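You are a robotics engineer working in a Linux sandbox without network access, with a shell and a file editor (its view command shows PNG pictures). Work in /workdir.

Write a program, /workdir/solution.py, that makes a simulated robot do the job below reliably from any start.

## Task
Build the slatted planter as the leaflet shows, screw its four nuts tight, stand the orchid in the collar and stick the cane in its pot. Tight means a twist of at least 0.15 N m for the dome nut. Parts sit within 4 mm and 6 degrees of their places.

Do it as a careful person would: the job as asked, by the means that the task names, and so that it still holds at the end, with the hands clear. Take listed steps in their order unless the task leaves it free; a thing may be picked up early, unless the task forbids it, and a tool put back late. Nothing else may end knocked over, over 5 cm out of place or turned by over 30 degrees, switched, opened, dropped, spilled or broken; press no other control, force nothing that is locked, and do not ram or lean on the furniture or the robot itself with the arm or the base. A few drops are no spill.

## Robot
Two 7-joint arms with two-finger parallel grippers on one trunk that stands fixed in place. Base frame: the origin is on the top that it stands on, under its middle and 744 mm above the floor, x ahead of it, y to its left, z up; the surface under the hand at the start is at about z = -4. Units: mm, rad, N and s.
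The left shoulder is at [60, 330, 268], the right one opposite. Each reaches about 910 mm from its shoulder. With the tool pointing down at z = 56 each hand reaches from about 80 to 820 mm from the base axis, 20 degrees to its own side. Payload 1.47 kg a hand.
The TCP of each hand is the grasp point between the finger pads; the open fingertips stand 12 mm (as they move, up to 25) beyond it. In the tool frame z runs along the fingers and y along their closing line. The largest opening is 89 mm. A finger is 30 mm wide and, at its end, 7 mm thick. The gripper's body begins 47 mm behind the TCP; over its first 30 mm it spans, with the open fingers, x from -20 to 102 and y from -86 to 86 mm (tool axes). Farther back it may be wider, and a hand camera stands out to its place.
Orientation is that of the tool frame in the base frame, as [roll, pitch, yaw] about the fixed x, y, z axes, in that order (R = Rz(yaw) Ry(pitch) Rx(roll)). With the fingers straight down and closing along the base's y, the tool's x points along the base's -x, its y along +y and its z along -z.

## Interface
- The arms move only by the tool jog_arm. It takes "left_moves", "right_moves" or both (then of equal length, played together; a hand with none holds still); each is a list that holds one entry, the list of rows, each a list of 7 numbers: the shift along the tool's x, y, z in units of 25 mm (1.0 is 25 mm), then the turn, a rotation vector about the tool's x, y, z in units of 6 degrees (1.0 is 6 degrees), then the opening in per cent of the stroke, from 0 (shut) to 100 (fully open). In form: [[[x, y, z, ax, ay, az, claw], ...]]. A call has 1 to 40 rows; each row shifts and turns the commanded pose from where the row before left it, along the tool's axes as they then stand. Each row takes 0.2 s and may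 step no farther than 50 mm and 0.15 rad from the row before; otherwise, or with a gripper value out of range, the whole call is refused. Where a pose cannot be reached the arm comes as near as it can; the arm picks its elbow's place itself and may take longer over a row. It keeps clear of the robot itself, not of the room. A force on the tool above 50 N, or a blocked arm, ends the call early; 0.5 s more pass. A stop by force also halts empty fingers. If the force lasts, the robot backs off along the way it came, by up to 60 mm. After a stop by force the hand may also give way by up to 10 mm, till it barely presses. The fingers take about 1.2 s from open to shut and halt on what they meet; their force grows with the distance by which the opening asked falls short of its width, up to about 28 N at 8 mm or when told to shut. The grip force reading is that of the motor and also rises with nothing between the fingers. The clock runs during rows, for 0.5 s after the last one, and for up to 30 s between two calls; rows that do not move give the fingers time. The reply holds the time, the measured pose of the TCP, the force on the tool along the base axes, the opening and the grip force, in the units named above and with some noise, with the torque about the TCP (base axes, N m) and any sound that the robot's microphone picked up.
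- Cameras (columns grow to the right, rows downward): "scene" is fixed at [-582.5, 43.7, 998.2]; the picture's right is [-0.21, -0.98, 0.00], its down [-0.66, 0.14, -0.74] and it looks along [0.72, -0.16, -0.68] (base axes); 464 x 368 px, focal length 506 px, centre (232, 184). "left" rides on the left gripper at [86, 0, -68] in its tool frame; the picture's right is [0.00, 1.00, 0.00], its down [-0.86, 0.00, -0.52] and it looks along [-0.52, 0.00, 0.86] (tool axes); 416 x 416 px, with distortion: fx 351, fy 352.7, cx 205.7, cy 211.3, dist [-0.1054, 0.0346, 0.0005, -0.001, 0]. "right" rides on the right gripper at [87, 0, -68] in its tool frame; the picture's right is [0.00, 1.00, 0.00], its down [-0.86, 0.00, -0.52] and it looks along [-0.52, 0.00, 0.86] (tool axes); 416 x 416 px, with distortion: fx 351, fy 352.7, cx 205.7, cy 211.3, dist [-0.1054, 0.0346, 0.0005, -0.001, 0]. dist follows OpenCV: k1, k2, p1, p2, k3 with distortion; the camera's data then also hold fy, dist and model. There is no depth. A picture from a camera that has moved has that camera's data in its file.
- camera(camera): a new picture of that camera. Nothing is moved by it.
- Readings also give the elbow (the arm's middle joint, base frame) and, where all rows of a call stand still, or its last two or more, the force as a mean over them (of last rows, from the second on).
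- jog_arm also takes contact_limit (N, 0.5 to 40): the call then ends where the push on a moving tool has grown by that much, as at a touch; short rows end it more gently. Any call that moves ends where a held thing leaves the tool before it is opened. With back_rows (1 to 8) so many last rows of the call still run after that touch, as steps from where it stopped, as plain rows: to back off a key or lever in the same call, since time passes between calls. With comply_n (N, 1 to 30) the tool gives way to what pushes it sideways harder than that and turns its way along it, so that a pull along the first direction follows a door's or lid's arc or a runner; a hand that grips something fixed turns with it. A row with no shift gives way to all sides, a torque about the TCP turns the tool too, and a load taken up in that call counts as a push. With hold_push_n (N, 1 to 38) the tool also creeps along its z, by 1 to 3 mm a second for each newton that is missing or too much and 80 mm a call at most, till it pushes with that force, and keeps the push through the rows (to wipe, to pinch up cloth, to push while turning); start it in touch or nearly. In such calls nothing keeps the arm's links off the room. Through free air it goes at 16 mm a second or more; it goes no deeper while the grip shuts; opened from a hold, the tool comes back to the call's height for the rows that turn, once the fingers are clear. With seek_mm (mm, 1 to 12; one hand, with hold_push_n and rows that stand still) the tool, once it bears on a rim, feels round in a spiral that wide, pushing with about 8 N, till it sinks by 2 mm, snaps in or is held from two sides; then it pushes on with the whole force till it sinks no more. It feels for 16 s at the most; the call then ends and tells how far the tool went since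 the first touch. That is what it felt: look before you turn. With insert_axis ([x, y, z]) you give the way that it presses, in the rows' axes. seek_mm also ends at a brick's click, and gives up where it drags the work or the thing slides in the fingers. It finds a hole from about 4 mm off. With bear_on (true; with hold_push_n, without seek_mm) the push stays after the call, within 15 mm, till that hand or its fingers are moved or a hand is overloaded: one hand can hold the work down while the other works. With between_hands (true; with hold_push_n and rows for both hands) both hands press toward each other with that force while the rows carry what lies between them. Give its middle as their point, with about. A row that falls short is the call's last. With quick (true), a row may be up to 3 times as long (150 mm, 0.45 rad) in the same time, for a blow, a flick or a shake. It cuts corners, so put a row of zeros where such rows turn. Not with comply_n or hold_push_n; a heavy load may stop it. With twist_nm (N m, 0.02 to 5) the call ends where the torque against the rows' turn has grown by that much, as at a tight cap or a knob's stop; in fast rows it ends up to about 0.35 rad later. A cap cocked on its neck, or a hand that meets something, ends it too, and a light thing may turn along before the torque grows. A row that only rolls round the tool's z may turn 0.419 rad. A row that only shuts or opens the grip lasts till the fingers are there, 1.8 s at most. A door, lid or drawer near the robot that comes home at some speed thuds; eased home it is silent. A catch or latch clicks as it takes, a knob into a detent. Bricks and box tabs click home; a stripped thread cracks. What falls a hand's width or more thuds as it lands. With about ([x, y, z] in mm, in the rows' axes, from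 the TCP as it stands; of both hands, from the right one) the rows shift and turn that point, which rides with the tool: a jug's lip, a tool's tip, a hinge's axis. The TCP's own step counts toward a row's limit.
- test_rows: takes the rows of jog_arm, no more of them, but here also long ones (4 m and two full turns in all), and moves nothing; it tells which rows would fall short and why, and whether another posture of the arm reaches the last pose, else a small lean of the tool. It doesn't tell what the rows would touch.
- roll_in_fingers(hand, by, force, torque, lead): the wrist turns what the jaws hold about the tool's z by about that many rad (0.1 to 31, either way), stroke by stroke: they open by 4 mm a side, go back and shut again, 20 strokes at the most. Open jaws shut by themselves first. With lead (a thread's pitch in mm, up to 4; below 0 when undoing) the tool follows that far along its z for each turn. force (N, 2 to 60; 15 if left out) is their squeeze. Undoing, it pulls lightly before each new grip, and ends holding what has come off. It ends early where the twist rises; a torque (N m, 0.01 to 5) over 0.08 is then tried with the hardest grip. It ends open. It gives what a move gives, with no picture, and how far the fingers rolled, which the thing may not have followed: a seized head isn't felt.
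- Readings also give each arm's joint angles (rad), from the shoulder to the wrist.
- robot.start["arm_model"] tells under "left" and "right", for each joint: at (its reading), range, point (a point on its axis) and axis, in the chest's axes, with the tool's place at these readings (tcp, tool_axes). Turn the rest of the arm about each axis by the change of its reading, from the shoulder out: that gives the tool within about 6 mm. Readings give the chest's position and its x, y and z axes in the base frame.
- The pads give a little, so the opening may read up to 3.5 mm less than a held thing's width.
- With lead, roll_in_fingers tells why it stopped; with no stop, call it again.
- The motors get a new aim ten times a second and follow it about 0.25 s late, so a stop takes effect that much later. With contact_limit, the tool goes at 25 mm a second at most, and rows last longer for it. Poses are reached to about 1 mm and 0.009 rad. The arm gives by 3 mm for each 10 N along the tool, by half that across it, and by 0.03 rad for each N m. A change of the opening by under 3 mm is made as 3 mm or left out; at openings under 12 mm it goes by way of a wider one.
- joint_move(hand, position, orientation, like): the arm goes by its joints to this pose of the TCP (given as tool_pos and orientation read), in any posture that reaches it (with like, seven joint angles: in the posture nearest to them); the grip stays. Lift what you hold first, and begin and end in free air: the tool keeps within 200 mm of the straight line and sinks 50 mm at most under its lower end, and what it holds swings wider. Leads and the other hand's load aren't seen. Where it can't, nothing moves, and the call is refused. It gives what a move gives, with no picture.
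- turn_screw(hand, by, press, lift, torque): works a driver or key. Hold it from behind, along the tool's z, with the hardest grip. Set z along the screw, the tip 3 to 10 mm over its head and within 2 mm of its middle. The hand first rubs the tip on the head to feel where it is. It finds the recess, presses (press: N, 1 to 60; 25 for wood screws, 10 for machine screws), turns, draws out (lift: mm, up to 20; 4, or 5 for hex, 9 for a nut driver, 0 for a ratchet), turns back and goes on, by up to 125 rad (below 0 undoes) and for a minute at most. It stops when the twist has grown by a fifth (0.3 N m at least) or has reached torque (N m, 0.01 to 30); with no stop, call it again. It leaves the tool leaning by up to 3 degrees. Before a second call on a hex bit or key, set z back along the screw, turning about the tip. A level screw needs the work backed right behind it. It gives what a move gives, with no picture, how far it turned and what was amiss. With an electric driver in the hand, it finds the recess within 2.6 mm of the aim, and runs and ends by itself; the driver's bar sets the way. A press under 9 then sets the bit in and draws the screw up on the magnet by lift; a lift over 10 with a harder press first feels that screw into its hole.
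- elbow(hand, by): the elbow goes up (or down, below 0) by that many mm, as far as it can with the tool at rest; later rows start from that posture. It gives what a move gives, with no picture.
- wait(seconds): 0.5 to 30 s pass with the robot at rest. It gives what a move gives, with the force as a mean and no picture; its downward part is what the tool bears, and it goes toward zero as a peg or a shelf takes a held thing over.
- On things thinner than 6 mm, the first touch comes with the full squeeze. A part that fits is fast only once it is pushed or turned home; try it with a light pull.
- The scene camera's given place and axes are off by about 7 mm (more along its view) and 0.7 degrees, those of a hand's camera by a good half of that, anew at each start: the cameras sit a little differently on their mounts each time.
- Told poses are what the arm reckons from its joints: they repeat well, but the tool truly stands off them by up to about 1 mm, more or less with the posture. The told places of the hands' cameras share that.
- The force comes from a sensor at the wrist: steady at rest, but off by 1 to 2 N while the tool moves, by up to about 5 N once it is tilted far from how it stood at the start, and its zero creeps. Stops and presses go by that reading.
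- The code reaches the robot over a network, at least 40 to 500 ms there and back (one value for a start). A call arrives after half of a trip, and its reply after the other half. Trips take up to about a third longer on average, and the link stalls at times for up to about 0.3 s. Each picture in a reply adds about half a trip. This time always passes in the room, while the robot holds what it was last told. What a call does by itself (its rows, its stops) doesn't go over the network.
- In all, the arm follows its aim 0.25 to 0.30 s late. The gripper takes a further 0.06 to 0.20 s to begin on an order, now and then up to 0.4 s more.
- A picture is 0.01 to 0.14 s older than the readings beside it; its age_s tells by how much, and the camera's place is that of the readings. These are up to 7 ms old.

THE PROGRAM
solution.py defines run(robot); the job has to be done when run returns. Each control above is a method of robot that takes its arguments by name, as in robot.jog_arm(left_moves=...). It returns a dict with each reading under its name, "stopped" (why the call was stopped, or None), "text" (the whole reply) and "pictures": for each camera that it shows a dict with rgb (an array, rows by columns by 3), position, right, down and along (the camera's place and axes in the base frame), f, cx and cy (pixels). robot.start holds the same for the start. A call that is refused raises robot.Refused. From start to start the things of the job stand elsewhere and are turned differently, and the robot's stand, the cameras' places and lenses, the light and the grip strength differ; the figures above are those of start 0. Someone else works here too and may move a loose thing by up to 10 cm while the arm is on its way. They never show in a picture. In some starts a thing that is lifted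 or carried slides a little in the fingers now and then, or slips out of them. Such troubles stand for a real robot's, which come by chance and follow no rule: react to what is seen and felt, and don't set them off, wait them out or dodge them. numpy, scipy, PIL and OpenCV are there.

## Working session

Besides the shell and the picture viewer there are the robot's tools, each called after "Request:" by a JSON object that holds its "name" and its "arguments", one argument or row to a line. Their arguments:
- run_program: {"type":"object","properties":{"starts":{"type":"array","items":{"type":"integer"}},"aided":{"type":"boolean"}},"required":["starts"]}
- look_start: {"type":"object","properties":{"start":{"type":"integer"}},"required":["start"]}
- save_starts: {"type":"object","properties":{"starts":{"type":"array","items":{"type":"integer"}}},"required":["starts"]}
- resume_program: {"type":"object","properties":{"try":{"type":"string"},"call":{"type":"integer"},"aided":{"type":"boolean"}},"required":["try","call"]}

Start 0 reads:
time_s: 0.0
left_tool_pos: [389.3, 42.9, 320.1]
left_orientation: [-3.141, 0.0, 3.141]
left_ft_force: [0.0, 0.0, 0.0]
left_moment: [0.0, 0.0, 0.0]
left_width: 88.8
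left_finger_force: 0.2
left_joint angles: [0.59, -0.145, 0.119, 1.934, 0.017, 1.353, -2.438]
left_elbow: [64.0, 320.0, 565.0]
right_tool_pos: [467.2, -371.4, 287.6]
right_orientation: [3.14, -0.002, -3.142]
right_ft_force: [0.0, 0.0, 0.0]
right_moment: [0.0, 0.0, 0.0]
right_width: 88.8
right_finger_force: 0.1
right_joint angles: [1.382, -0.77, -1.101, 2.063, -0.668, 1.51, -2.665]
right_elbow: [71.0, -521.8, 494.9]
chest position: [-0.1, 0.0, 268.1]
chest axes: [[1.0, -0.0001, 0.0], [0.0001, 1.0, 0.0], [0.0, 0.0, 1.0]]
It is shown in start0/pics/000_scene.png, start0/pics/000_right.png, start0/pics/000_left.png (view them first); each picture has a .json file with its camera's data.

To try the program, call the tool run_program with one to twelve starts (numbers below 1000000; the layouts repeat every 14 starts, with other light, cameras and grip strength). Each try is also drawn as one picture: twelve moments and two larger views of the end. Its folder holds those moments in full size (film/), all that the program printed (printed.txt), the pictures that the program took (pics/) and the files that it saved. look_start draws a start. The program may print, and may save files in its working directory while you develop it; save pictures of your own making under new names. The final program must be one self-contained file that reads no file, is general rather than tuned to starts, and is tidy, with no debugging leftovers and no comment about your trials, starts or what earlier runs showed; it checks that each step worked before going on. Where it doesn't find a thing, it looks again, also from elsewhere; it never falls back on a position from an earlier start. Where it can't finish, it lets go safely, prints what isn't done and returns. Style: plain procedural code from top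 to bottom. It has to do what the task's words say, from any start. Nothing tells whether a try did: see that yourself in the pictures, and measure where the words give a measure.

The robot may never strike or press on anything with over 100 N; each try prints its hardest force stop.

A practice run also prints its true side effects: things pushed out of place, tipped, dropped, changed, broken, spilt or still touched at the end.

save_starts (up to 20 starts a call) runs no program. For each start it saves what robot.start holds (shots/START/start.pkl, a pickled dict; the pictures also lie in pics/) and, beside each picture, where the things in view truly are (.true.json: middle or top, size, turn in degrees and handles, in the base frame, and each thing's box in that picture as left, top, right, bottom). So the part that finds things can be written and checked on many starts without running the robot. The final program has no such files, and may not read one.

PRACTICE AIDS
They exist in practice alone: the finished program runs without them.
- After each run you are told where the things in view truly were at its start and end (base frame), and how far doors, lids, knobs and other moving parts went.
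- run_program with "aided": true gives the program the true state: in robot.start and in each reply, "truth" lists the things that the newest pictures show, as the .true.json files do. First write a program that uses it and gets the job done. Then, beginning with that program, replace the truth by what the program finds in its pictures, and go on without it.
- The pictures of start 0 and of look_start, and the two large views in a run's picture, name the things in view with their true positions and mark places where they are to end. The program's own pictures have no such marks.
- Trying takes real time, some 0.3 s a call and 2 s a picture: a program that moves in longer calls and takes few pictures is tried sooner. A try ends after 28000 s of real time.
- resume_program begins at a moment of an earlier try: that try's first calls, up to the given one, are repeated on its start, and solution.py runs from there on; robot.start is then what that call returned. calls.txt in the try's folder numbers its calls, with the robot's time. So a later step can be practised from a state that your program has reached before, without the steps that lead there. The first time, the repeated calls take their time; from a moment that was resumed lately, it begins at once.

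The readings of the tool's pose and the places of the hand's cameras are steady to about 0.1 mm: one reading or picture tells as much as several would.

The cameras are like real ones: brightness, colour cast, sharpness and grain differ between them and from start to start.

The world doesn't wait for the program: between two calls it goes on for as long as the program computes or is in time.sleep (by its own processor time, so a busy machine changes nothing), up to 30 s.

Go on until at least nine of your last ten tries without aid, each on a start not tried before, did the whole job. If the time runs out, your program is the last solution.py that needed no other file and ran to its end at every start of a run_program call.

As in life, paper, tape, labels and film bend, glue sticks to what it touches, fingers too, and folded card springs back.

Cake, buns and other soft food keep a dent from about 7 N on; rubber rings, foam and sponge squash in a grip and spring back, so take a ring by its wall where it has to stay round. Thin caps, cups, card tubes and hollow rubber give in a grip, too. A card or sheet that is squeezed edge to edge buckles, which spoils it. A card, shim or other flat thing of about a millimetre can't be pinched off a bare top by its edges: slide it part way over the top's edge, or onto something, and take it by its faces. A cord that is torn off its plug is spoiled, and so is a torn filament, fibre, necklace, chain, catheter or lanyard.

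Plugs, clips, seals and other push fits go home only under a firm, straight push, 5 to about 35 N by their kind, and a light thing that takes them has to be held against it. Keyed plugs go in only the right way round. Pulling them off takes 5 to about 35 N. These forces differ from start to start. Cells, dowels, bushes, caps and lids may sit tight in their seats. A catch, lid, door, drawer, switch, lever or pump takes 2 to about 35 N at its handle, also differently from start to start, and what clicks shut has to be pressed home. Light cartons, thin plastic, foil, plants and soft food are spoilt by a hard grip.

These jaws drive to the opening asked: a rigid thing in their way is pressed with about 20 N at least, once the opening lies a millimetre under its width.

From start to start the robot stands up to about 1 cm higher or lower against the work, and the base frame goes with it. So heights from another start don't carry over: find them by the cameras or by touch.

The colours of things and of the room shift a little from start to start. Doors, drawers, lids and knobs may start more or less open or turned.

```bash
cd /workdir && ls -laR . | head -50 && cat start0/pics/*.json; nproc; free -g; python3 -c "import numpy, scipy, cv2, PIL; print(numpy.__version__, scipy.__version__, cv2.__version__, PIL.__version__)"; pip list 2>/dev/null
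```

```text
.:
total 16
drwxr-xr-x  4 agent agent 4096 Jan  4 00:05 .
drwxr-xr-x 22 root  root  4096 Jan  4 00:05 ..
drwxr-xr-x  2 agent agent 4096 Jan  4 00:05 pics
drwxr-xr-x  3 agent agent 4096 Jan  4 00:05 start0

./pics:
total 8
drwxr-xr-x 2 agent agent 4096 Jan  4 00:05 .
drwxr-xr-x 4 agent agent 4096 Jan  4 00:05 ..

./start0:
total 12
drwxr-xr-x 3 agent agent 4096 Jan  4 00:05 .
drwxr-xr-x 4 agent agent 4096 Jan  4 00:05 ..
drwxr-xr-x 2 agent agent 4096 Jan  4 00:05 pics

./start0/pics:
total 808
drwxr-xr-x 2 agent agent   4096 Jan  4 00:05 .
drwxr-xr-x 3 agent agent   4096 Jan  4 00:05 ..
-rw-r--r-- 1 agent agent    270 Jan  1  1970 000_left.json
-rw-r--r-- 1 agent agent 257781 Jan  1  1970 000_left.png
-rw-r--r-- 1 agent agent    268 Jan  1  1970 000_right.json
-rw-r--r-- 1 agent agent 251577 Jan  1  1970 000_right.png
-rw-r--r-- 1 agent agent    196 Jan  1  1970 000_scene.json
-rw-r--r-- 1 agent agent 291930 Jan  1  1970 000_scene.png
{"position": [303.9, 41.2, 387.2], "right": [-0.0001, 1.0, -0.0011], "down": [0.8557, 0.0006, 0.5174], "along": [0.5174, -0.0009, -0.8557], "f": 351.0, "cx": 205.7, "cy": 211.3, "fy": 352.7, "dist": [-0.1054, 0.0346, 0.0005, -0.001, 0], "model": "radial", "age_s": 0.05}{"position": [380.2, -371.6, 355.4], "right": [0.0005, 1.0, 0.0011], "down": [0.857, -0.001, 0.5153], "along": [0.5153, 0.0007, -0.857], "f": 351.0, "cx": 205.7, "cy": 211.3, "fy": 352.7, "dist": [-0.1054, 0.0346, 0.0005, -0.001, 0], "model": "radial", "age_s": 0.026}{"position": [-582.5, 43.7, 998.2], "right": [-0.2138, -0.9769, 0.0], "down": [-0.6612, 0.1447, -0.7362], "along": [0.7191, -0.1574, -0.6768], "f": 505.5, "cx": 232.0, "cy": 184.0, "age_s": 0.112}2
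               total        used        free      shared  buff/cache   available
Mem:               3           0           3           0           0           3
Swap:              0           0           0
2.3.5 1.16.1 4.12.0 12.3.0
```

View /workdir/start0/pics/000_scene.png

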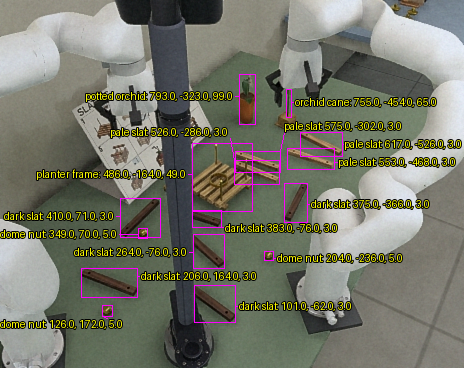

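View /workdir/start0/pics/000_right.png

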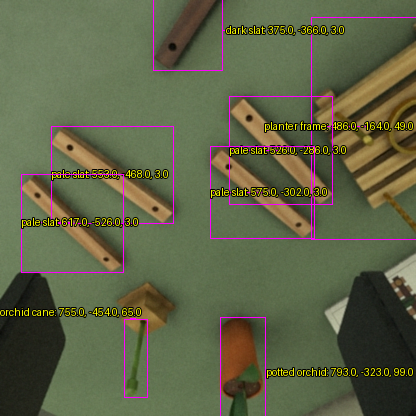

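View /workdir/start0/pics/000_left.png

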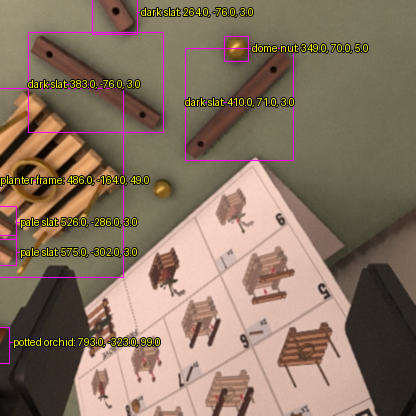

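Request:
{"name": "save_starts", "arguments": {
  "starts": [0,1,2,3,4,5,6,7,8,9,10,11,12,13,14,15,16,17,18,19]
}}

```text
shots/0: start.pkl, pics/000_scene.true.json, pics/000_right.true.json, pics/000_left.true.json
shots/1: start.pkl, pics/000_scene.true.json, pics/000_right.true.json, pics/000_left.true.json
shots/2: start.pkl, pics/000_scene.true.json, pics/000_right.true.json, pics/000_left.true.json
shots/3: start.pkl, pics/000_scene.true.json, pics/000_right.true.json, pics/000_left.true.json
shots/4: start.pkl, pics/000_scene.true.json, pics/000_right.true.json, pics/000_left.true.json
shots/5: start.pkl, pics/000_scene.true.json, pics/000_right.true.json, pics/000_left.true.json
shots/6: start.pkl, pics/000_scene.true.json, pics/000_right.true.json, pics/000_left.true.json
shots/7: start.pkl, pics/000_scene.true.json, pics/000_right.true.json, pics/000_left.true.json
shots/8: start.pkl, pics/000_scene.true.json, pics/000_right.true.json, pics/000_left.true.json
shots/9: start.pkl, pics/000_scene.true.json, pics/000_right.true.json, pics/000_left.true.json
shots/10: start.pkl, pics/000_scene.true.json, pics/000_right.true.json, pics/000_left.true.json
shots/11: start.pkl, pics/000_scene.true.json, pics/000_right.true.json, pics/000_left.true.json
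shots/12: start.pkl, pics/000_scene.true.json, pics/000_right.true.json, pics/000_left.true.json
shots/13: start.pkl, pics/000_scene.true.json, pics/000_right.true.json, pics/000_left.true.json
shots/14: start.pkl, pics/000_scene.true.json, pics/000_right.true.json, pics/000_left.true.json
shots/15: start.pkl, pics/000_scene.true.json, pics/000_right.true.json, pics/000_left.true.json
shots/16: start.pkl, pics/000_scene.true.json, pics/000_right.true.json, pics/000_left.true.json
shots/17: start.pkl, pics/000_scene.true.json, pics/000_right.true.json, pics/000_left.true.json
shots/18: start.pkl, pics/000_scene.true.json, pics/000_right.true.json, pics/000_left.true.json
shots/19: start.pkl, pics/000_scene.true.json, pics/000_right.true.json, pics/000_left.true.json
```

```bash
cd /workdir && ls shots/0 shots/0/pics; cat shots/0/pics/000_scene.true.json; echo; cat shots/0/pics/000_left.true.json; echo; python3 -c "
import pickle
d=pickle.load(open('shots/0/start.pkl','rb'))
for k,v in d.items():
    if k=='pictures':
        for c,p in v.items(): print(c,{a:(b if a!='rgb' else b.shape) for a,b in p.items()})
    else: print(k,v)
"
```

```text
shots/0:
pics
start.pkl

shots/0/pics:
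000_left.json
000_left.png
000_left.true.json
000_right.json
000_right.png
000_right.true.json
000_scene.json
000_scene.png
000_scene.true.json
{"time_s": 0.0, "things": [{"name": "planter frame", "centre": [486.0, -164.0, 49.0], "size": [148.0, 148.0, 105.0], "yaw": -51.0, "tilt": 0, "foot_top_z": [-4.0, 102.0], "box": [192, 143, 252, 211]}, {"name": "dark slat", "centre": [375.0, -366.0, 3.0], "size": [148.0, 18.0, 14.0], "yaw": -36.0, "tilt": 0, "foot_top_z": [-4.0, 10.0], "box": [284, 183, 307, 222]}, {"name": "dark slat", "centre": [383.0, -76.0, 3.0], "size": [148.0, 18.0, 14.0], "yaw": 54.0, "tilt": 0, "foot_top_z": [-4.0, 10.0], "box": [192, 210, 221, 227]}, {"name": "pale slat", "centre": [526.0, -286.0, 3.0], "size": [148.0, 18.0, 14.0], "yaw": 45.0, "tilt": 0, "foot_top_z": [-4.0, 10.0], "box": [234, 160, 279, 184]}, {"name": "pale slat", "centre": [575.0, -302.0, 3.0], "size": [148.0, 18.0, 14.0], "yaw": 49.0, "tilt": 0, "foot_top_z": [-4.0, 10.0], "box": [235, 151, 280, 172]}, {"name": "dark slat", "centre": [410.0, 71.0, 3.0], "size": [148.0, 18.0, 14.0], "yaw": -43.0, "tilt": 0, "foot_top_z": [-4.0, 10.0], "box": [120, 198, 160, 237]}, {"name": "dark slat", "centre": [206.0, 164.0, 3.0], "size": [148.0, 18.0, 14.0], "yaw": -126.0, "tilt": 0, "foot_top_z": [-4.0, 10.0], "box": [81, 268, 137, 297]}, {"name": "pale slat", "centre": [553.0, -468.0, 3.0], "size": [148.0, 18.0, 14.0], "yaw": 48.0, "tilt": 0, "foot_top_z": [-4.0, 10.0], "box": [287, 148, 334, 169]}, {"name": "pale slat", "centre": [617.0, -526.0, 3.0], "size": [148.0, 18.0, 14.0], "yaw": 36.0, "tilt": 0, "foot_top_z": [-4.0, 10.0], "box": [300, 132, 342, 156]}, {"name": "dark slat", "centre": [264.0, -76.0, 3.0], "size": [148.0, 18.0, 14.0], "yaw": 30.0, "tilt": 0, "foot_top_z": [-4.0, 10.0], "box":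 [193, 234, 224, 268]}, {"name": "dark slat", "centre": [101.0, -62.0, 3.0], "size": [148.0, 18.0, 14.0], "yaw": 38.0, "tilt": 0, "foot_top_z": [-4.0, 10.0], "box": [194, 285, 235, 322]}, {"name": "potted orchid", "centre": [793.0, -323.0, 99.0], "size": [146.0, 55.0, 206.0], "yaw": -6.0, "tilt": 0, "foot_top_z": [-4.0, 202.0], "box": [239, 74, 255, 124]}, {"name": "orchid cane", "centre": [755.0, -454.0, 65.0], "size": [14.0, 14.0, 130.0], "yaw": -53.0, "tilt": 3, "foot_top_z": [0.0, 131.0], "box": [286, 89, 291, 117]}, {"name": "dome nut", "centre": [204.0, -236.0, 5.0], "size": [23.0, 23.0, 18.0], "yaw": 156.0, "tilt": 0, "foot_top_z": [-4.0, 14.0], "box": [264, 251, 273, 260]}, {"name": "dome nut", "centre": [126.0, 172.0, 5.0], "size": [23.0, 23.0, 18.0], "yaw": -82.0, "tilt": 0, "foot_top_z": [-4.0, 14.0], "box": [102, 305, 112, 316]}, {"name": "dome nut", "centre": [349.0, 70.0, 5.0], "size": [23.0, 23.0, 18.0], "yaw": -63.0, "tilt": 0, "foot_top_z": [-4.0, 14.0], "box": [138, 228, 147, 238]}]}
{"time_s": 0.0, "things": [{"name": "planter frame", "centre": [486.0, -164.0, 49.0], "size": [148.0, 148.0, 105.0], "yaw": -51.0, "tilt": 0, "foot_top_z": [-4.0, 102.0], "box": [-13, 88, 123, 277]}, {"name": "dark slat", "centre": [375.0, -366.0, 3.0], "size": [148.0, 18.0, 14.0], "yaw": -36.0, "tilt": 0, "foot_top_z": [-4.0, 10.0]}, {"name": "dark slat", "centre": [383.0, -76.0, 3.0], "size": [148.0, 18.0, 14.0], "yaw": 54.0, "tilt": 0, "foot_top_z": [-4.0, 10.0], "box": [28, 32, 163, 132]}, {"name": "pale slat", "centre": [526.0, -286.0, 3.0], "size": [148.0, 18.0, 14.0], "yaw": 45.0, "tilt": 0, "foot_top_z": [-4.0, 10.0], "box": [-14, 206, 16, 239]}, {"name": "pale slat", "centre": [575.0, -302.0, 3.0], "size": [148.0, 18.0, 14.0], "yaw": 49.0, "tilt": 0, "foot_top_z":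 [-4.0, 10.0], "box": [-14, 235, 16, 265]}, {"name": "dark slat", "centre": [410.0, 71.0, 3.0], "size": [148.0, 18.0, 14.0], "yaw": -43.0, "tilt": 0, "foot_top_z": [-4.0, 10.0], "box": [185, 48, 293, 160]}, {"name": "dark slat", "centre": [206.0, 164.0, 3.0], "size": [148.0, 18.0, 14.0], "yaw": -126.0, "tilt": 0, "foot_top_z": [-4.0, 10.0]}, {"name": "pale slat", "centre": [553.0, -468.0, 3.0], "size": [148.0, 18.0, 14.0], "yaw": 48.0, "tilt": 0, "foot_top_z": [-4.0, 10.0]}, {"name": "pale slat", "centre": [617.0, -526.0, 3.0], "size": [148.0, 18.0, 14.0], "yaw": 36.0, "tilt": 0, "foot_top_z": [-4.0, 10.0]}, {"name": "dark slat", "centre": [264.0, -76.0, 3.0], "size": [148.0, 18.0, 14.0], "yaw": 30.0, "tilt": 0, "foot_top_z": [-4.0, 10.0], "box": [92, -8, 137, 34]}, {"name": "dark slat", "centre": [101.0, -62.0, 3.0], "size": [148.0, 18.0, 14.0], "yaw": 38.0, "tilt": 0, "foot_top_z": [-4.0, 10.0]}, {"name": "potted orchid", "centre": [793.0, -323.0, 99.0], "size": [146.0, 55.0, 206.0], "yaw": -6.0, "tilt": 0, "foot_top_z": [-4.0, 202.0], "box": [-12, 327, 9, 363]}, {"name": "orchid cane", "centre": [755.0, -454.0, 65.0], "size": [14.0, 14.0, 130.0], "yaw": -53.0, "tilt": 3, "foot_top_z": [0.0, 131.0]}, {"name": "dome nut", "centre": [204.0, -236.0, 5.0], "size": [23.0, 23.0, 18.0], "yaw": 156.0, "tilt": 0, "foot_top_z": [-4.0, 14.0]}, {"name": "dome nut", "centre": [126.0, 172.0, 5.0], "size": [23.0, 23.0, 18.0], "yaw": -82.0, "tilt": 0, "foot_top_z": [-4.0, 14.0]}, {"name": "dome nut", "centre": [349.0, 70.0, 5.0], "size": [23.0, 23.0, 18.0], "yaw": -63.0, "tilt": 0, "foot_top_z": [-4.0, 14.0], "box": [224, 36, 248, 61]}]}
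stopped None
text time_s: 0.0
left_tool_pos: [389.3, 42.9, 320.1]
left_orientation: [-3.141, 0.0, 3.141]
left_ft_force: [0.0, 0.0, 0.0]
left_moment: [0.0, 0.0, 0.0]
left_width: 88.8
left_finger_force: 0.2
left_joint angles: [0.59, -0.145, 0.119, 1.934, 0.017, 1.353, -2.438]
left_elbow: [64.0, 320.0, 565.0]
right_tool_pos: [467.2, -371.4, 287.6]
right_orientation: [3.14, -0.002, -3.142]
right_ft_force: [0.0, 0.0, 0.0]
right_moment: [0.0, 0.0, 0.0]
right_width: 88.8
right_finger_force: 0.1
right_joint angles: [1.382, -0.77, -1.101, 2.063, -0.668, 1.51, -2.665]
right_elbow: [71.0, -521.8, 494.9]
chest position: [-0.1, 0.0, 268.1]
chest axes: [[1.0, -0.0001, 0.0], [0.0001, 1.0, 0.0], [0.0, 0.0, 1.0]]
time_s 0.0
left_tool_pos [389.3, 42.9, 320.1]
left_orientation [-3.141, 0.0, 3.141]
left_ft_force [0.0, 0.0, 0.0]
left_moment [0.0, 0.0, 0.0]
left_width 88.8
left_finger_force 0.2
left_joint angles [0.59, -0.145, 0.119, 1.934, 0.017, 1.353, -2.438]
left_elbow [64.0, 320.0, 565.0]
right_tool_pos [467.2, -371.4, 287.6]
right_orientation [3.14, -0.002, -3.142]
right_ft_force [0.0, 0.0, 0.0]
right_moment [0.0, 0.0, 0.0]
right_width 88.8
right_finger_force 0.1
right_joint angles [1.382, -0.77, -1.101, 2.063, -0.668, 1.51, -2.665]
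right_elbow [71.0, -521.8, 494.9]
chest position [-0.1, 0.0, 268.1]
chest axes [[1.0, -0.0001, 0.0], [0.0001, 1.0, 0.0], [0.0, 0.0, 1.0]]
scene {'position': array([-582.5,   43.7,  998.2]), 'right': array([-0.2138, -0.9769,  0.    ]), 'down': array([-0.6612,  0.1447, -0.7362]), 'along': array([ 0.7191, -0.1574, -0.6768]), 'f': 505.5, 'cx': 232.0, 'cy': 184.0, 'age_s': 0.112, 'rgb': (368, 464, 3)}
right {'position': array([ 380.2, -371.6,  355.4]), 'right': array([5.0e-04, 1.0e+00, 1.1e-03]), 'down': array([ 0.857 , -0.001 ,  0.5153]), 'along': array([ 5.153e-01,  7.000e-04, -8.570e-01]), 'f': 351.0, 'cx': 205.7, 'cy': 211.3, 'fy': 352.7, 'dist': array([-0.1054,  0.0346,  0.0005, -0.001 ,  0.    ]), 'model': 'radial', 'age_s': 0.026, 'rgb': (416, 416, 3)}
left {'position': array([303.9,  41.2, 387.2]), 'right': array([-1.0e-04,  1.0e+00, -1.1e-03]), 'down': array([8.557e-01, 6.000e-04, 5.174e-01]), 'along': array([ 0.5174, -0.0009, -0.8557]), 'f': 351.0, 'cx': 205.7, 'cy': 211.3, 'fy': 352.7, 'dist': array([-0.1054,  0.0346,  0.0005, -0.001 ,  0.    ]), 'model': 'radial', 'age_s': 0.05, 'rgb': (416, 416, 3)}
arm_model {'left': {'at': [0.58905, -0.14573, 0.11833, 1.93382, 0.01745, 1.35228, -2.4391], 'range': [[-3.05433, 3.05433], [-2.02458, 2.05949], [-3.05433, 3.05433], [-0.05236, 3.15905], [-3.05433, 3.05433], [-1.65806, 3.10669], [-3.05433, 3.05433]], 'point': [[60.0, 330.0, 0.0], [60.0, 330.0, 0.0], [24.6, 353.6, 289.9], [64.1, 319.8, 297.5], [331.3, 91.9, 298.9], [331.3, 91.9, 298.9], [389.3, 42.8, 202.0]], 'axis': [[0.0, 0.0, -1.0], [0.5556, 0.8315, 0.0], [0.1207, -0.0806, -0.9894], [0.6488, 0.7608, 0.0171], [-0.7452, 0.6306, 0.2167], [0.646, 0.7634, 0.0], [-0.0002, 0.0001, 1.0]], 'slides': [False, False, False, False, False, False, False], 'tcp': [389.3, 42.8, 52.2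], 'tool_axes': [[-1.0, -0.0003, -0.0002], [-0.0003, 1.0, -0.0001], [0.0002, -0.0001, -1.0]]}, 'right': {'at': [1.38248, -0.76986, -1.10078, 2.06333, -0.66829, 1.50971, -2.66477], 'range': [[-3.05433, 3.05433], [-2.02458, 2.05949], [-3.05433, 3.05433], [-0.05236, 3.15905], [-3.05433, 3.05433], [-1.65806, 3.10669], [-3.05433, 3.05433]], 'point': [[60.0, -330.0, 0.0], [60.0, -330.0, 0.0], [21.8, -530.3, 210.4], [71.0, -522.3, 227.0], [400.2, -406.6, 266.4], [400.2, -406.6, 266.4], [467.6, -371.6, 169.3]], 'axis': [[0.0, 0.0, 1.0], [-0.9823, 0.1872, 0.0], [-0.1303, -0.6837, 0.7181], [-0.325, 0.7136, 0.6205], [0.887, 0.4577, -0.0618], [-0.4584, 0.8887, 0.0027], [-0.0019, 0.002, -1.0]], 'slides': [False, False, False, False, False, False, False], 'tcp': [467.3, -371.3, 19.5], 'tool_axes': [[-1.0, 0.0006, 0.0019], [0.0006, 1.0, 0.002], [-0.0019, 0.002, -1.0]]}}
```

```bash
cd /workdir && mkdir -p dev && cat > dev/mosaic.py <<'EOF'
import pickle, numpy as np, cv2, sys
def load(s): return pickle.load(open(f'/workdir/shots/{s}/start.pkl','rb'))
if __name__=='__main__':
    for part,(a,b) in enumerate([(0,4),(4,8),(8,12),(12,16)]):
        ims=[]
        for s in range(a,b):
            im=load(s)['pictures']['scene']['rgb']
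            im=cv2.resize(im,None,fx=2,fy=2,interpolation=cv2.INTER_CUBIC)
            cv2.putText(im,str(s),(10,40),0,1.2,(255,255,0),2)
            ims.append(im)
        m=np.vstack([np.hstack(ims[:2]),np.hstack(ims[2:])])
        cv2.imwrite(f'/workdir/dev/m{part}.png',m[...,::-1])
EOF
python3 dev/mosaic.py
python3 - <<'EOF'
import json,pickle
for s in range(15):
    th={}
    for c in ['scene','left','right']:
        for t in json.load(open(f'/workdir/shots/{s}/pics/000_{c}.true.json'))['things']:
            th[(t['name'],tuple(t['centre']))]=t
    d=pickle.load(open(f'/workdir/shots/{s}/start.pkl','rb'))
    print('START',s,d['left_tool_pos'],d['right_tool_pos'])
    by={}
    for (n,c),t in th.items(): by.setdefault(n,[]).append(t)
    for n,ts in by.items():
        print('  ',n,ts[0]['size'],ts[0]['foot_top_z'],' '.join('(%d,%d,%d)'%(t['centre'][0],t['centre'][1],t['yaw']) for t in ts))
EOF
```

```text
START 0 [389.3, 42.9, 320.1] [467.2, -371.4, 287.6]
   planter frame [148.0, 148.0, 105.0] [-4.0, 102.0] (486,-164,-51)
   dark slat [148.0, 18.0, 14.0] [-4.0, 10.0] (375,-366,-36) (383,-76,54) (410,71,-43) (206,164,-126) (264,-76,30) (101,-62,38)
   pale slat [148.0, 18.0, 14.0] [-4.0, 10.0] (526,-286,45) (575,-302,49) (553,-468,48) (617,-526,36)
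   potted orchid [146.0, 55.0, 206.0] [-4.0, 202.0] (793,-323,-6)
   orchid cane [14.0, 14.0, 130.0] [0.0, 131.0] (755,-454,-53)
   dome nut [23.0, 23.0, 18.0] [-4.0, 14.0] (204,-236,156) (126,172,-82) (349,70,-63)
START 1 [384.3, 76.0, 313.0] [443.7, -264.5, 241.3]
   planter frame [148.0, 148.0, 105.0] [-9.0, 97.0] (314,-157,-119)
   dark slat [148.0, 18.0, 14.0] [-9.0, 5.0] (97,-132,-144) (129,-2,-45) (302,144,-41) (445,304,-74) (534,129,-131) (277,233,170)
   pale slat [148.0, 18.0, 14.0] [-9.0, 5.0] (231,-279,-4) (313,-338,164)
   potted orchid [146.0, 55.0, 206.0] [-9.0, 197.0] (387,-462,167)
   orchid cane [14.0, 14.0, 130.0] [-5.0, 126.0] (163,-530,-65)
   dome nut [23.0, 23.0, 18.0] [-9.0, 9.0] (354,-20,7) (161,217,11) (392,55,137)
   leaflet [420.0, 193.0, 265.0] [-9.0, 256.0] (566,-182,-92)
START 2 [462.0, 9.0, 338.1] [389.0, -411.7, 310.6]
   planter frame [148.0, 148.0, 105.0] [-3.0, 102.0] (242,-114,106)
   dark slat [148.0, 18.0, 14.0] [-3.0, 11.0] (248,11,-174) (328,54,1) (323,113,-178) (326,165,0) (253,221,18) (528,168,176)
   pale slat [148.0, 18.0, 14.0] [-3.0, 11.0] (314,-291,32) (428,-63,104) (338,-386,-178) (561,-436,-10)
   potted orchid [146.0, 55.0, 206.0] [-3.0, 203.0] (467,-325,-90)
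   orchid cane [14.0, 14.0, 130.0] [0.0, 131.0] (345,-537,-111)
   dome nut [23.0, 23.0, 18.0] [-3.0, 15.0] (366,11,-110) (547,121,101) (370,-132,-40)
START 3 [425.1, 395.6, 341.9] [462.4, 22.9, 285.9]
   planter frame [148.0, 148.0, 105.0] [-3.0, 102.0] (478,143,175)
   dark slat [148.0, 18.0, 14.0] [-3.0, 11.0] (261,347,131) (290,214,133) (288,498,-81) (488,433,168) (597,320,-106) (342,685,-26)
   pale slat [148.0, 18.0, 14.0] [-3.0, 11.0] (258,138,-8) (420,-35,-14) (262,90,161) (232,-108,-11)
   potted orchid [146.0, 55.0, 206.0] [-3.0, 203.0] (529,-214,62)
   orchid cane [14.0, 14.0, 130.0] [0.0, 131.0] (392,-232,-89)
   dome nut [23.0, 23.0, 18.0] [-3.0, 15.0] (672,443,96) (493,318,-171) (567,504,-83)
START 4 [446.0, 293.8, 274.5] [453.5, -92.5, 276.1]
   planter frame [148.0, 148.0, 105.0] [-1.0, 104.0] (544,-59,115)
   dark slat [148.0, 18.0, 14.0] [-1.0, 13.0] (335,-119,162) (481,124,136) (250,87,98) (218,245,-118) (111,-90,110) (189,-9,88)
   pale slat [148.0, 18.0, 14.0] [-1.0, 13.0] (739,230,102) (670,-7,100) (634,171,-79) (813,-10,-105)
   potted orchid [146.0, 55.0, 206.0] [-1.0, 205.0] (844,320,41)
   orchid cane [14.0, 14.0, 130.0] [3.0, 133.0] (874,201,27)
   dome nut [23.0, 23.0, 18.0] [-1.0, 17.0] (190,139,0) (528,241,164) (373,136,54)
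START 5 [456.5, 75.8, 267.7] [361.7, -288.2, 330.4]
   planter frame [148.0, 148.0, 105.0] [-7.0, 98.0] (427,-111,91)
   dark slat [148.0, 18.0, 14.0] [-7.0, 7.0] (406,241,-91) (563,-101,-84) (261,346,-162) (527,261,-106) (342,75,116) (175,195,-114)
   pale slat [148.0, 18.0, 14.0] [-7.0, 7.0] (298,-317,136) (674,-448,-8) (168,-459,-112) (395,-402,0)
   potted orchid [146.0, 55.0, 206.0] [-7.0, 199.0] (468,-286,102)
   orchid cane [14.0, 14.0, 130.0] [-4.0, 127.0] (432,-537,-57)
   dome nut [23.0, 23.0, 18.0] [-7.0, 11.0] (259,-208,37) (231,-160,-42) (462,131,-14)
START 6 [492.5, -69.9, 219.2] [409.6, -492.9, 289.1]
   planter frame [148.0, 148.0, 105.0] [-9.0, 96.0] (259,-313,-94)
   dark slat [148.0, 18.0, 14.0] [-9.0, 5.0] (577,-39,-144) (136,-98,-64) (462,82,167) (273,-189,-22)
   pale slat [148.0, 18.0, 14.0] [-9.0, 5.0] (383,-394,-110) (264,-479,-8) (-3,-608,-84) (59,-480,19)
   potted orchid [146.0, 55.0, 206.0] [-9.0, 197.0] (307,-631,-5)
   orchid cane [14.0, 14.0, 130.0] [-6.0, 125.0] (183,-640,-103)
   dome nut [23.0, 23.0, 18.0] [-9.0, 9.0] (427,-207,20) (384,-58,-42) (447,-100,18)
   leaflet [420.0, 193.0, 265.0] [-9.0, 256.0] (567,-351,-101)
   cane holder [60.0, 60.0, 34.0] [-9.0, 25.0] (181,-637,-103)
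START 7 [457.6, 66.5, 252.3] [335.3, -318.9, 349.4]
   planter frame [148.0, 148.0, 105.0] [-8.0, 98.0] (332,-203,0)
   dark slat [148.0, 18.0, 14.0] [-8.0, 6.0] (205,-6,-27) (291,50,-2) (314,325,174) (426,-86,-23) (519,168,-34) (204,285,159)
   pale slat [148.0, 18.0, 14.0] [-8.0, 6.0] (192,-142,83) (243,-302,-6) (222,-340,-5) (218,-428,-24)
   potted orchid [146.0, 55.0, 206.0] [-8.0, 198.0] (446,-465,55)
   orchid cane [14.0, 14.0, 130.0] [-4.0, 126.0] (189,-514,-114)
   dome nut [23.0, 23.0, 18.0] [-8.0, 10.0] (276,129,44) (464,258,-163) (611,85,83)
START 8 [391.0, 247.8, 280.9] [458.5, -62.2, 259.6]
   planter frame [148.0, 148.0, 105.0] [-4.0, 101.0] (467,-45,158)
   dark slat [148.0, 18.0, 14.0] [-4.0, 10.0] (190,140,-35) (372,144,-103) (236,-22,-76) (256,383,112) (557,282,95) (449,368,-178)
   pale slat [148.0, 18.0, 14.0] [-4.0, 10.0] (247,-138,-178) (475,-253,36) (343,-514,13) (207,-320,-55)
   potted orchid [146.0, 55.0, 206.0] [-4.0, 202.0] (526,-403,-166)
   orchid cane [14.0, 14.0, 130.0] [-1.0, 130.0] (324,-397,-84)
   dome nut [23.0, 23.0, 18.0] [-4.0, 14.0] (309,38,85) (325,-51,53) (337,422,-101)
START 9 [375.3, 111.4, 339.0] [365.3, -141.2, 328.7]
   planter frame [148.0, 148.0, 105.0] [-1.0, 104.0] (415,-93,177)
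   dark slat [148.0, 18.0, 14.0] [-1.0, 13.0] (192,-51,128) (293,99,4) (282,51,-180) (375,188,14) (199,165,22) (240,271,-25)
   pale slat [148.0, 18.0, 14.0] [-1.0, 13.0] (205,-183,11) (571,-332,-27) (285,-353,24) (299,-252,-167)
   potted orchid [146.0, 55.0, 206.0] [-1.0, 205.0] (504,-479,-125)
   orchid cane [14.0, 14.0, 130.0] [2.0, 133.0] (259,-454,-93)
   dome nut [23.0, 23.0, 18.0] [-1.0, 17.0] (397,63,86) (275,361,-15) (486,95,148)
START 10 [455.1, 84.1, 262.1] [395.0, -385.5, 308.6]
   planter frame [148.0, 148.0, 105.0] [-9.0, 96.0] (328,-191,176)
   dark slat [148.0, 18.0, 14.0] [-9.0, 5.0] (346,-52,-5) (485,-183,90) (383,85,-13) (479,244,-83) (213,99,-133)
   pale slat [148.0, 18.0, 14.0] [-9.0, 5.0] (310,-301,-3) (350,-369,177) (313,-625,3) (180,-371,64)
   potted orchid [146.0, 55.0, 206.0] [-9.0, 197.0] (471,-550,-88)
   orchid cane [14.0, 14.0, 130.0] [-6.0, 125.0] (336,-519,-98)
   dome nut [23.0, 23.0, 18.0] [-9.0, 9.0] (452,-297,-87) (485,-73,164) (589,61,-122) (212,-93,157)
START 11 [389.5, 44.7, 292.0] [477.1, -423.2, 274.2]
   planter frame [148.0, 148.0, 105.0] [0.0, 105.0] (378,-192,-98)
   dark slat [148.0, 18.0, 14.0] [0.0, 14.0] (229,-169,91) (328,15,2) (363,-62,-23) (315,87,-7) (310,134,0) (148,96,-140)
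   pale slat [148.0, 18.0, 14.0] [0.0, 14.0] (317,-320,6) (344,-615,23) (313,-389,-1) (184,-428,-2)
   potted orchid [146.0, 55.0, 206.0] [0.0, 206.0] (571,-575,167)
   orchid cane [14.0, 14.0, 130.0] [3.0, 134.0] (414,-521,-100)
   dome nut [23.0, 23.0, 18.0] [0.0, 18.0] (486,43,-162) (491,-283,140) (511,-18,-177)
START 12 [432.4, 165.7, 251.6] [363.7, -145.2, 354.0]
   planter frame [148.0, 148.0, 105.0] [-1.0, 105.0] (291,-83,158)
   dark slat [148.0, 18.0, 14.0] [-1.0, 13.0] (251,49,2) (262,97,6) (293,155,-174) (260,201,3) (344,274,-170) (369,409,40)
   pale slat [148.0, 18.0, 14.0] [-1.0, 13.0] (389,-207,7) (342,-520,-147) (204,-245,-17) (217,-364,7)
   potted orchid [146.0, 55.0, 206.0] [-1.0, 205.0] (500,-372,164)
   orchid cane [14.0, 14.0, 130.0] [3.0, 134.0] (286,-430,-75)
   dome nut [23.0, 23.0, 18.0] [-1.0, 17.0] (362,-260,143) (387,66,-179) (487,311,-21)
START 13 [379.7, 453.5, 301.2] [454.2, 88.2, 264.5]
   planter frame [148.0, 148.0, 105.0] [-2.0, 103.0] (351,247,-92)
   dark slat [148.0, 18.0, 14.0] [-2.0, 12.0] (329,369,-6) (327,421,-4) (423,657,-65) (369,526,4) (353,481,-4) (248,620,-100)
   pale slat [148.0, 18.0, 14.0] [-2.0, 12.0] (438,45,22) (172,229,-81) (136,67,13) (334,-39,-3)
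   potted orchid [146.0, 55.0, 206.0] [-2.0, 204.0] (553,-62,11)
   orchid cane [14.0, 14.0, 130.0] [1.0, 132.0] (387,-127,-84)
   dome nut [23.0, 23.0, 18.0] [-2.0, 16.0] (470,220,-91) (529,523,35) (483,280,-128)
START 14 [387.5, 59.6, 305.0] [398.1, -396.6, 338.7]
   planter frame [148.0, 148.0, 105.0] [-4.0, 102.0] (486,-164,-51)
   dark slat [148.0, 18.0, 14.0] [-4.0, 10.0] (375,-366,-36) (383,-76,54) (410,71,-43) (206,164,-126) (264,-76,30) (101,-62,38)
   pale slat [148.0, 18.0, 14.0] [-4.0, 10.0] (526,-286,45) (575,-302,49) (553,-468,48) (617,-526,36)
   potted orchid [146.0, 55.0, 206.0] [-4.0, 202.0] (793,-323,-6)
   orchid cane [14.0, 14.0, 130.0] [0.0, 131.0] (755,-454,-53)
   dome nut [23.0, 23.0, 18.0] [-4.0, 14.0] (204,-236,156) (126,172,-82) (349,70,-63)
```

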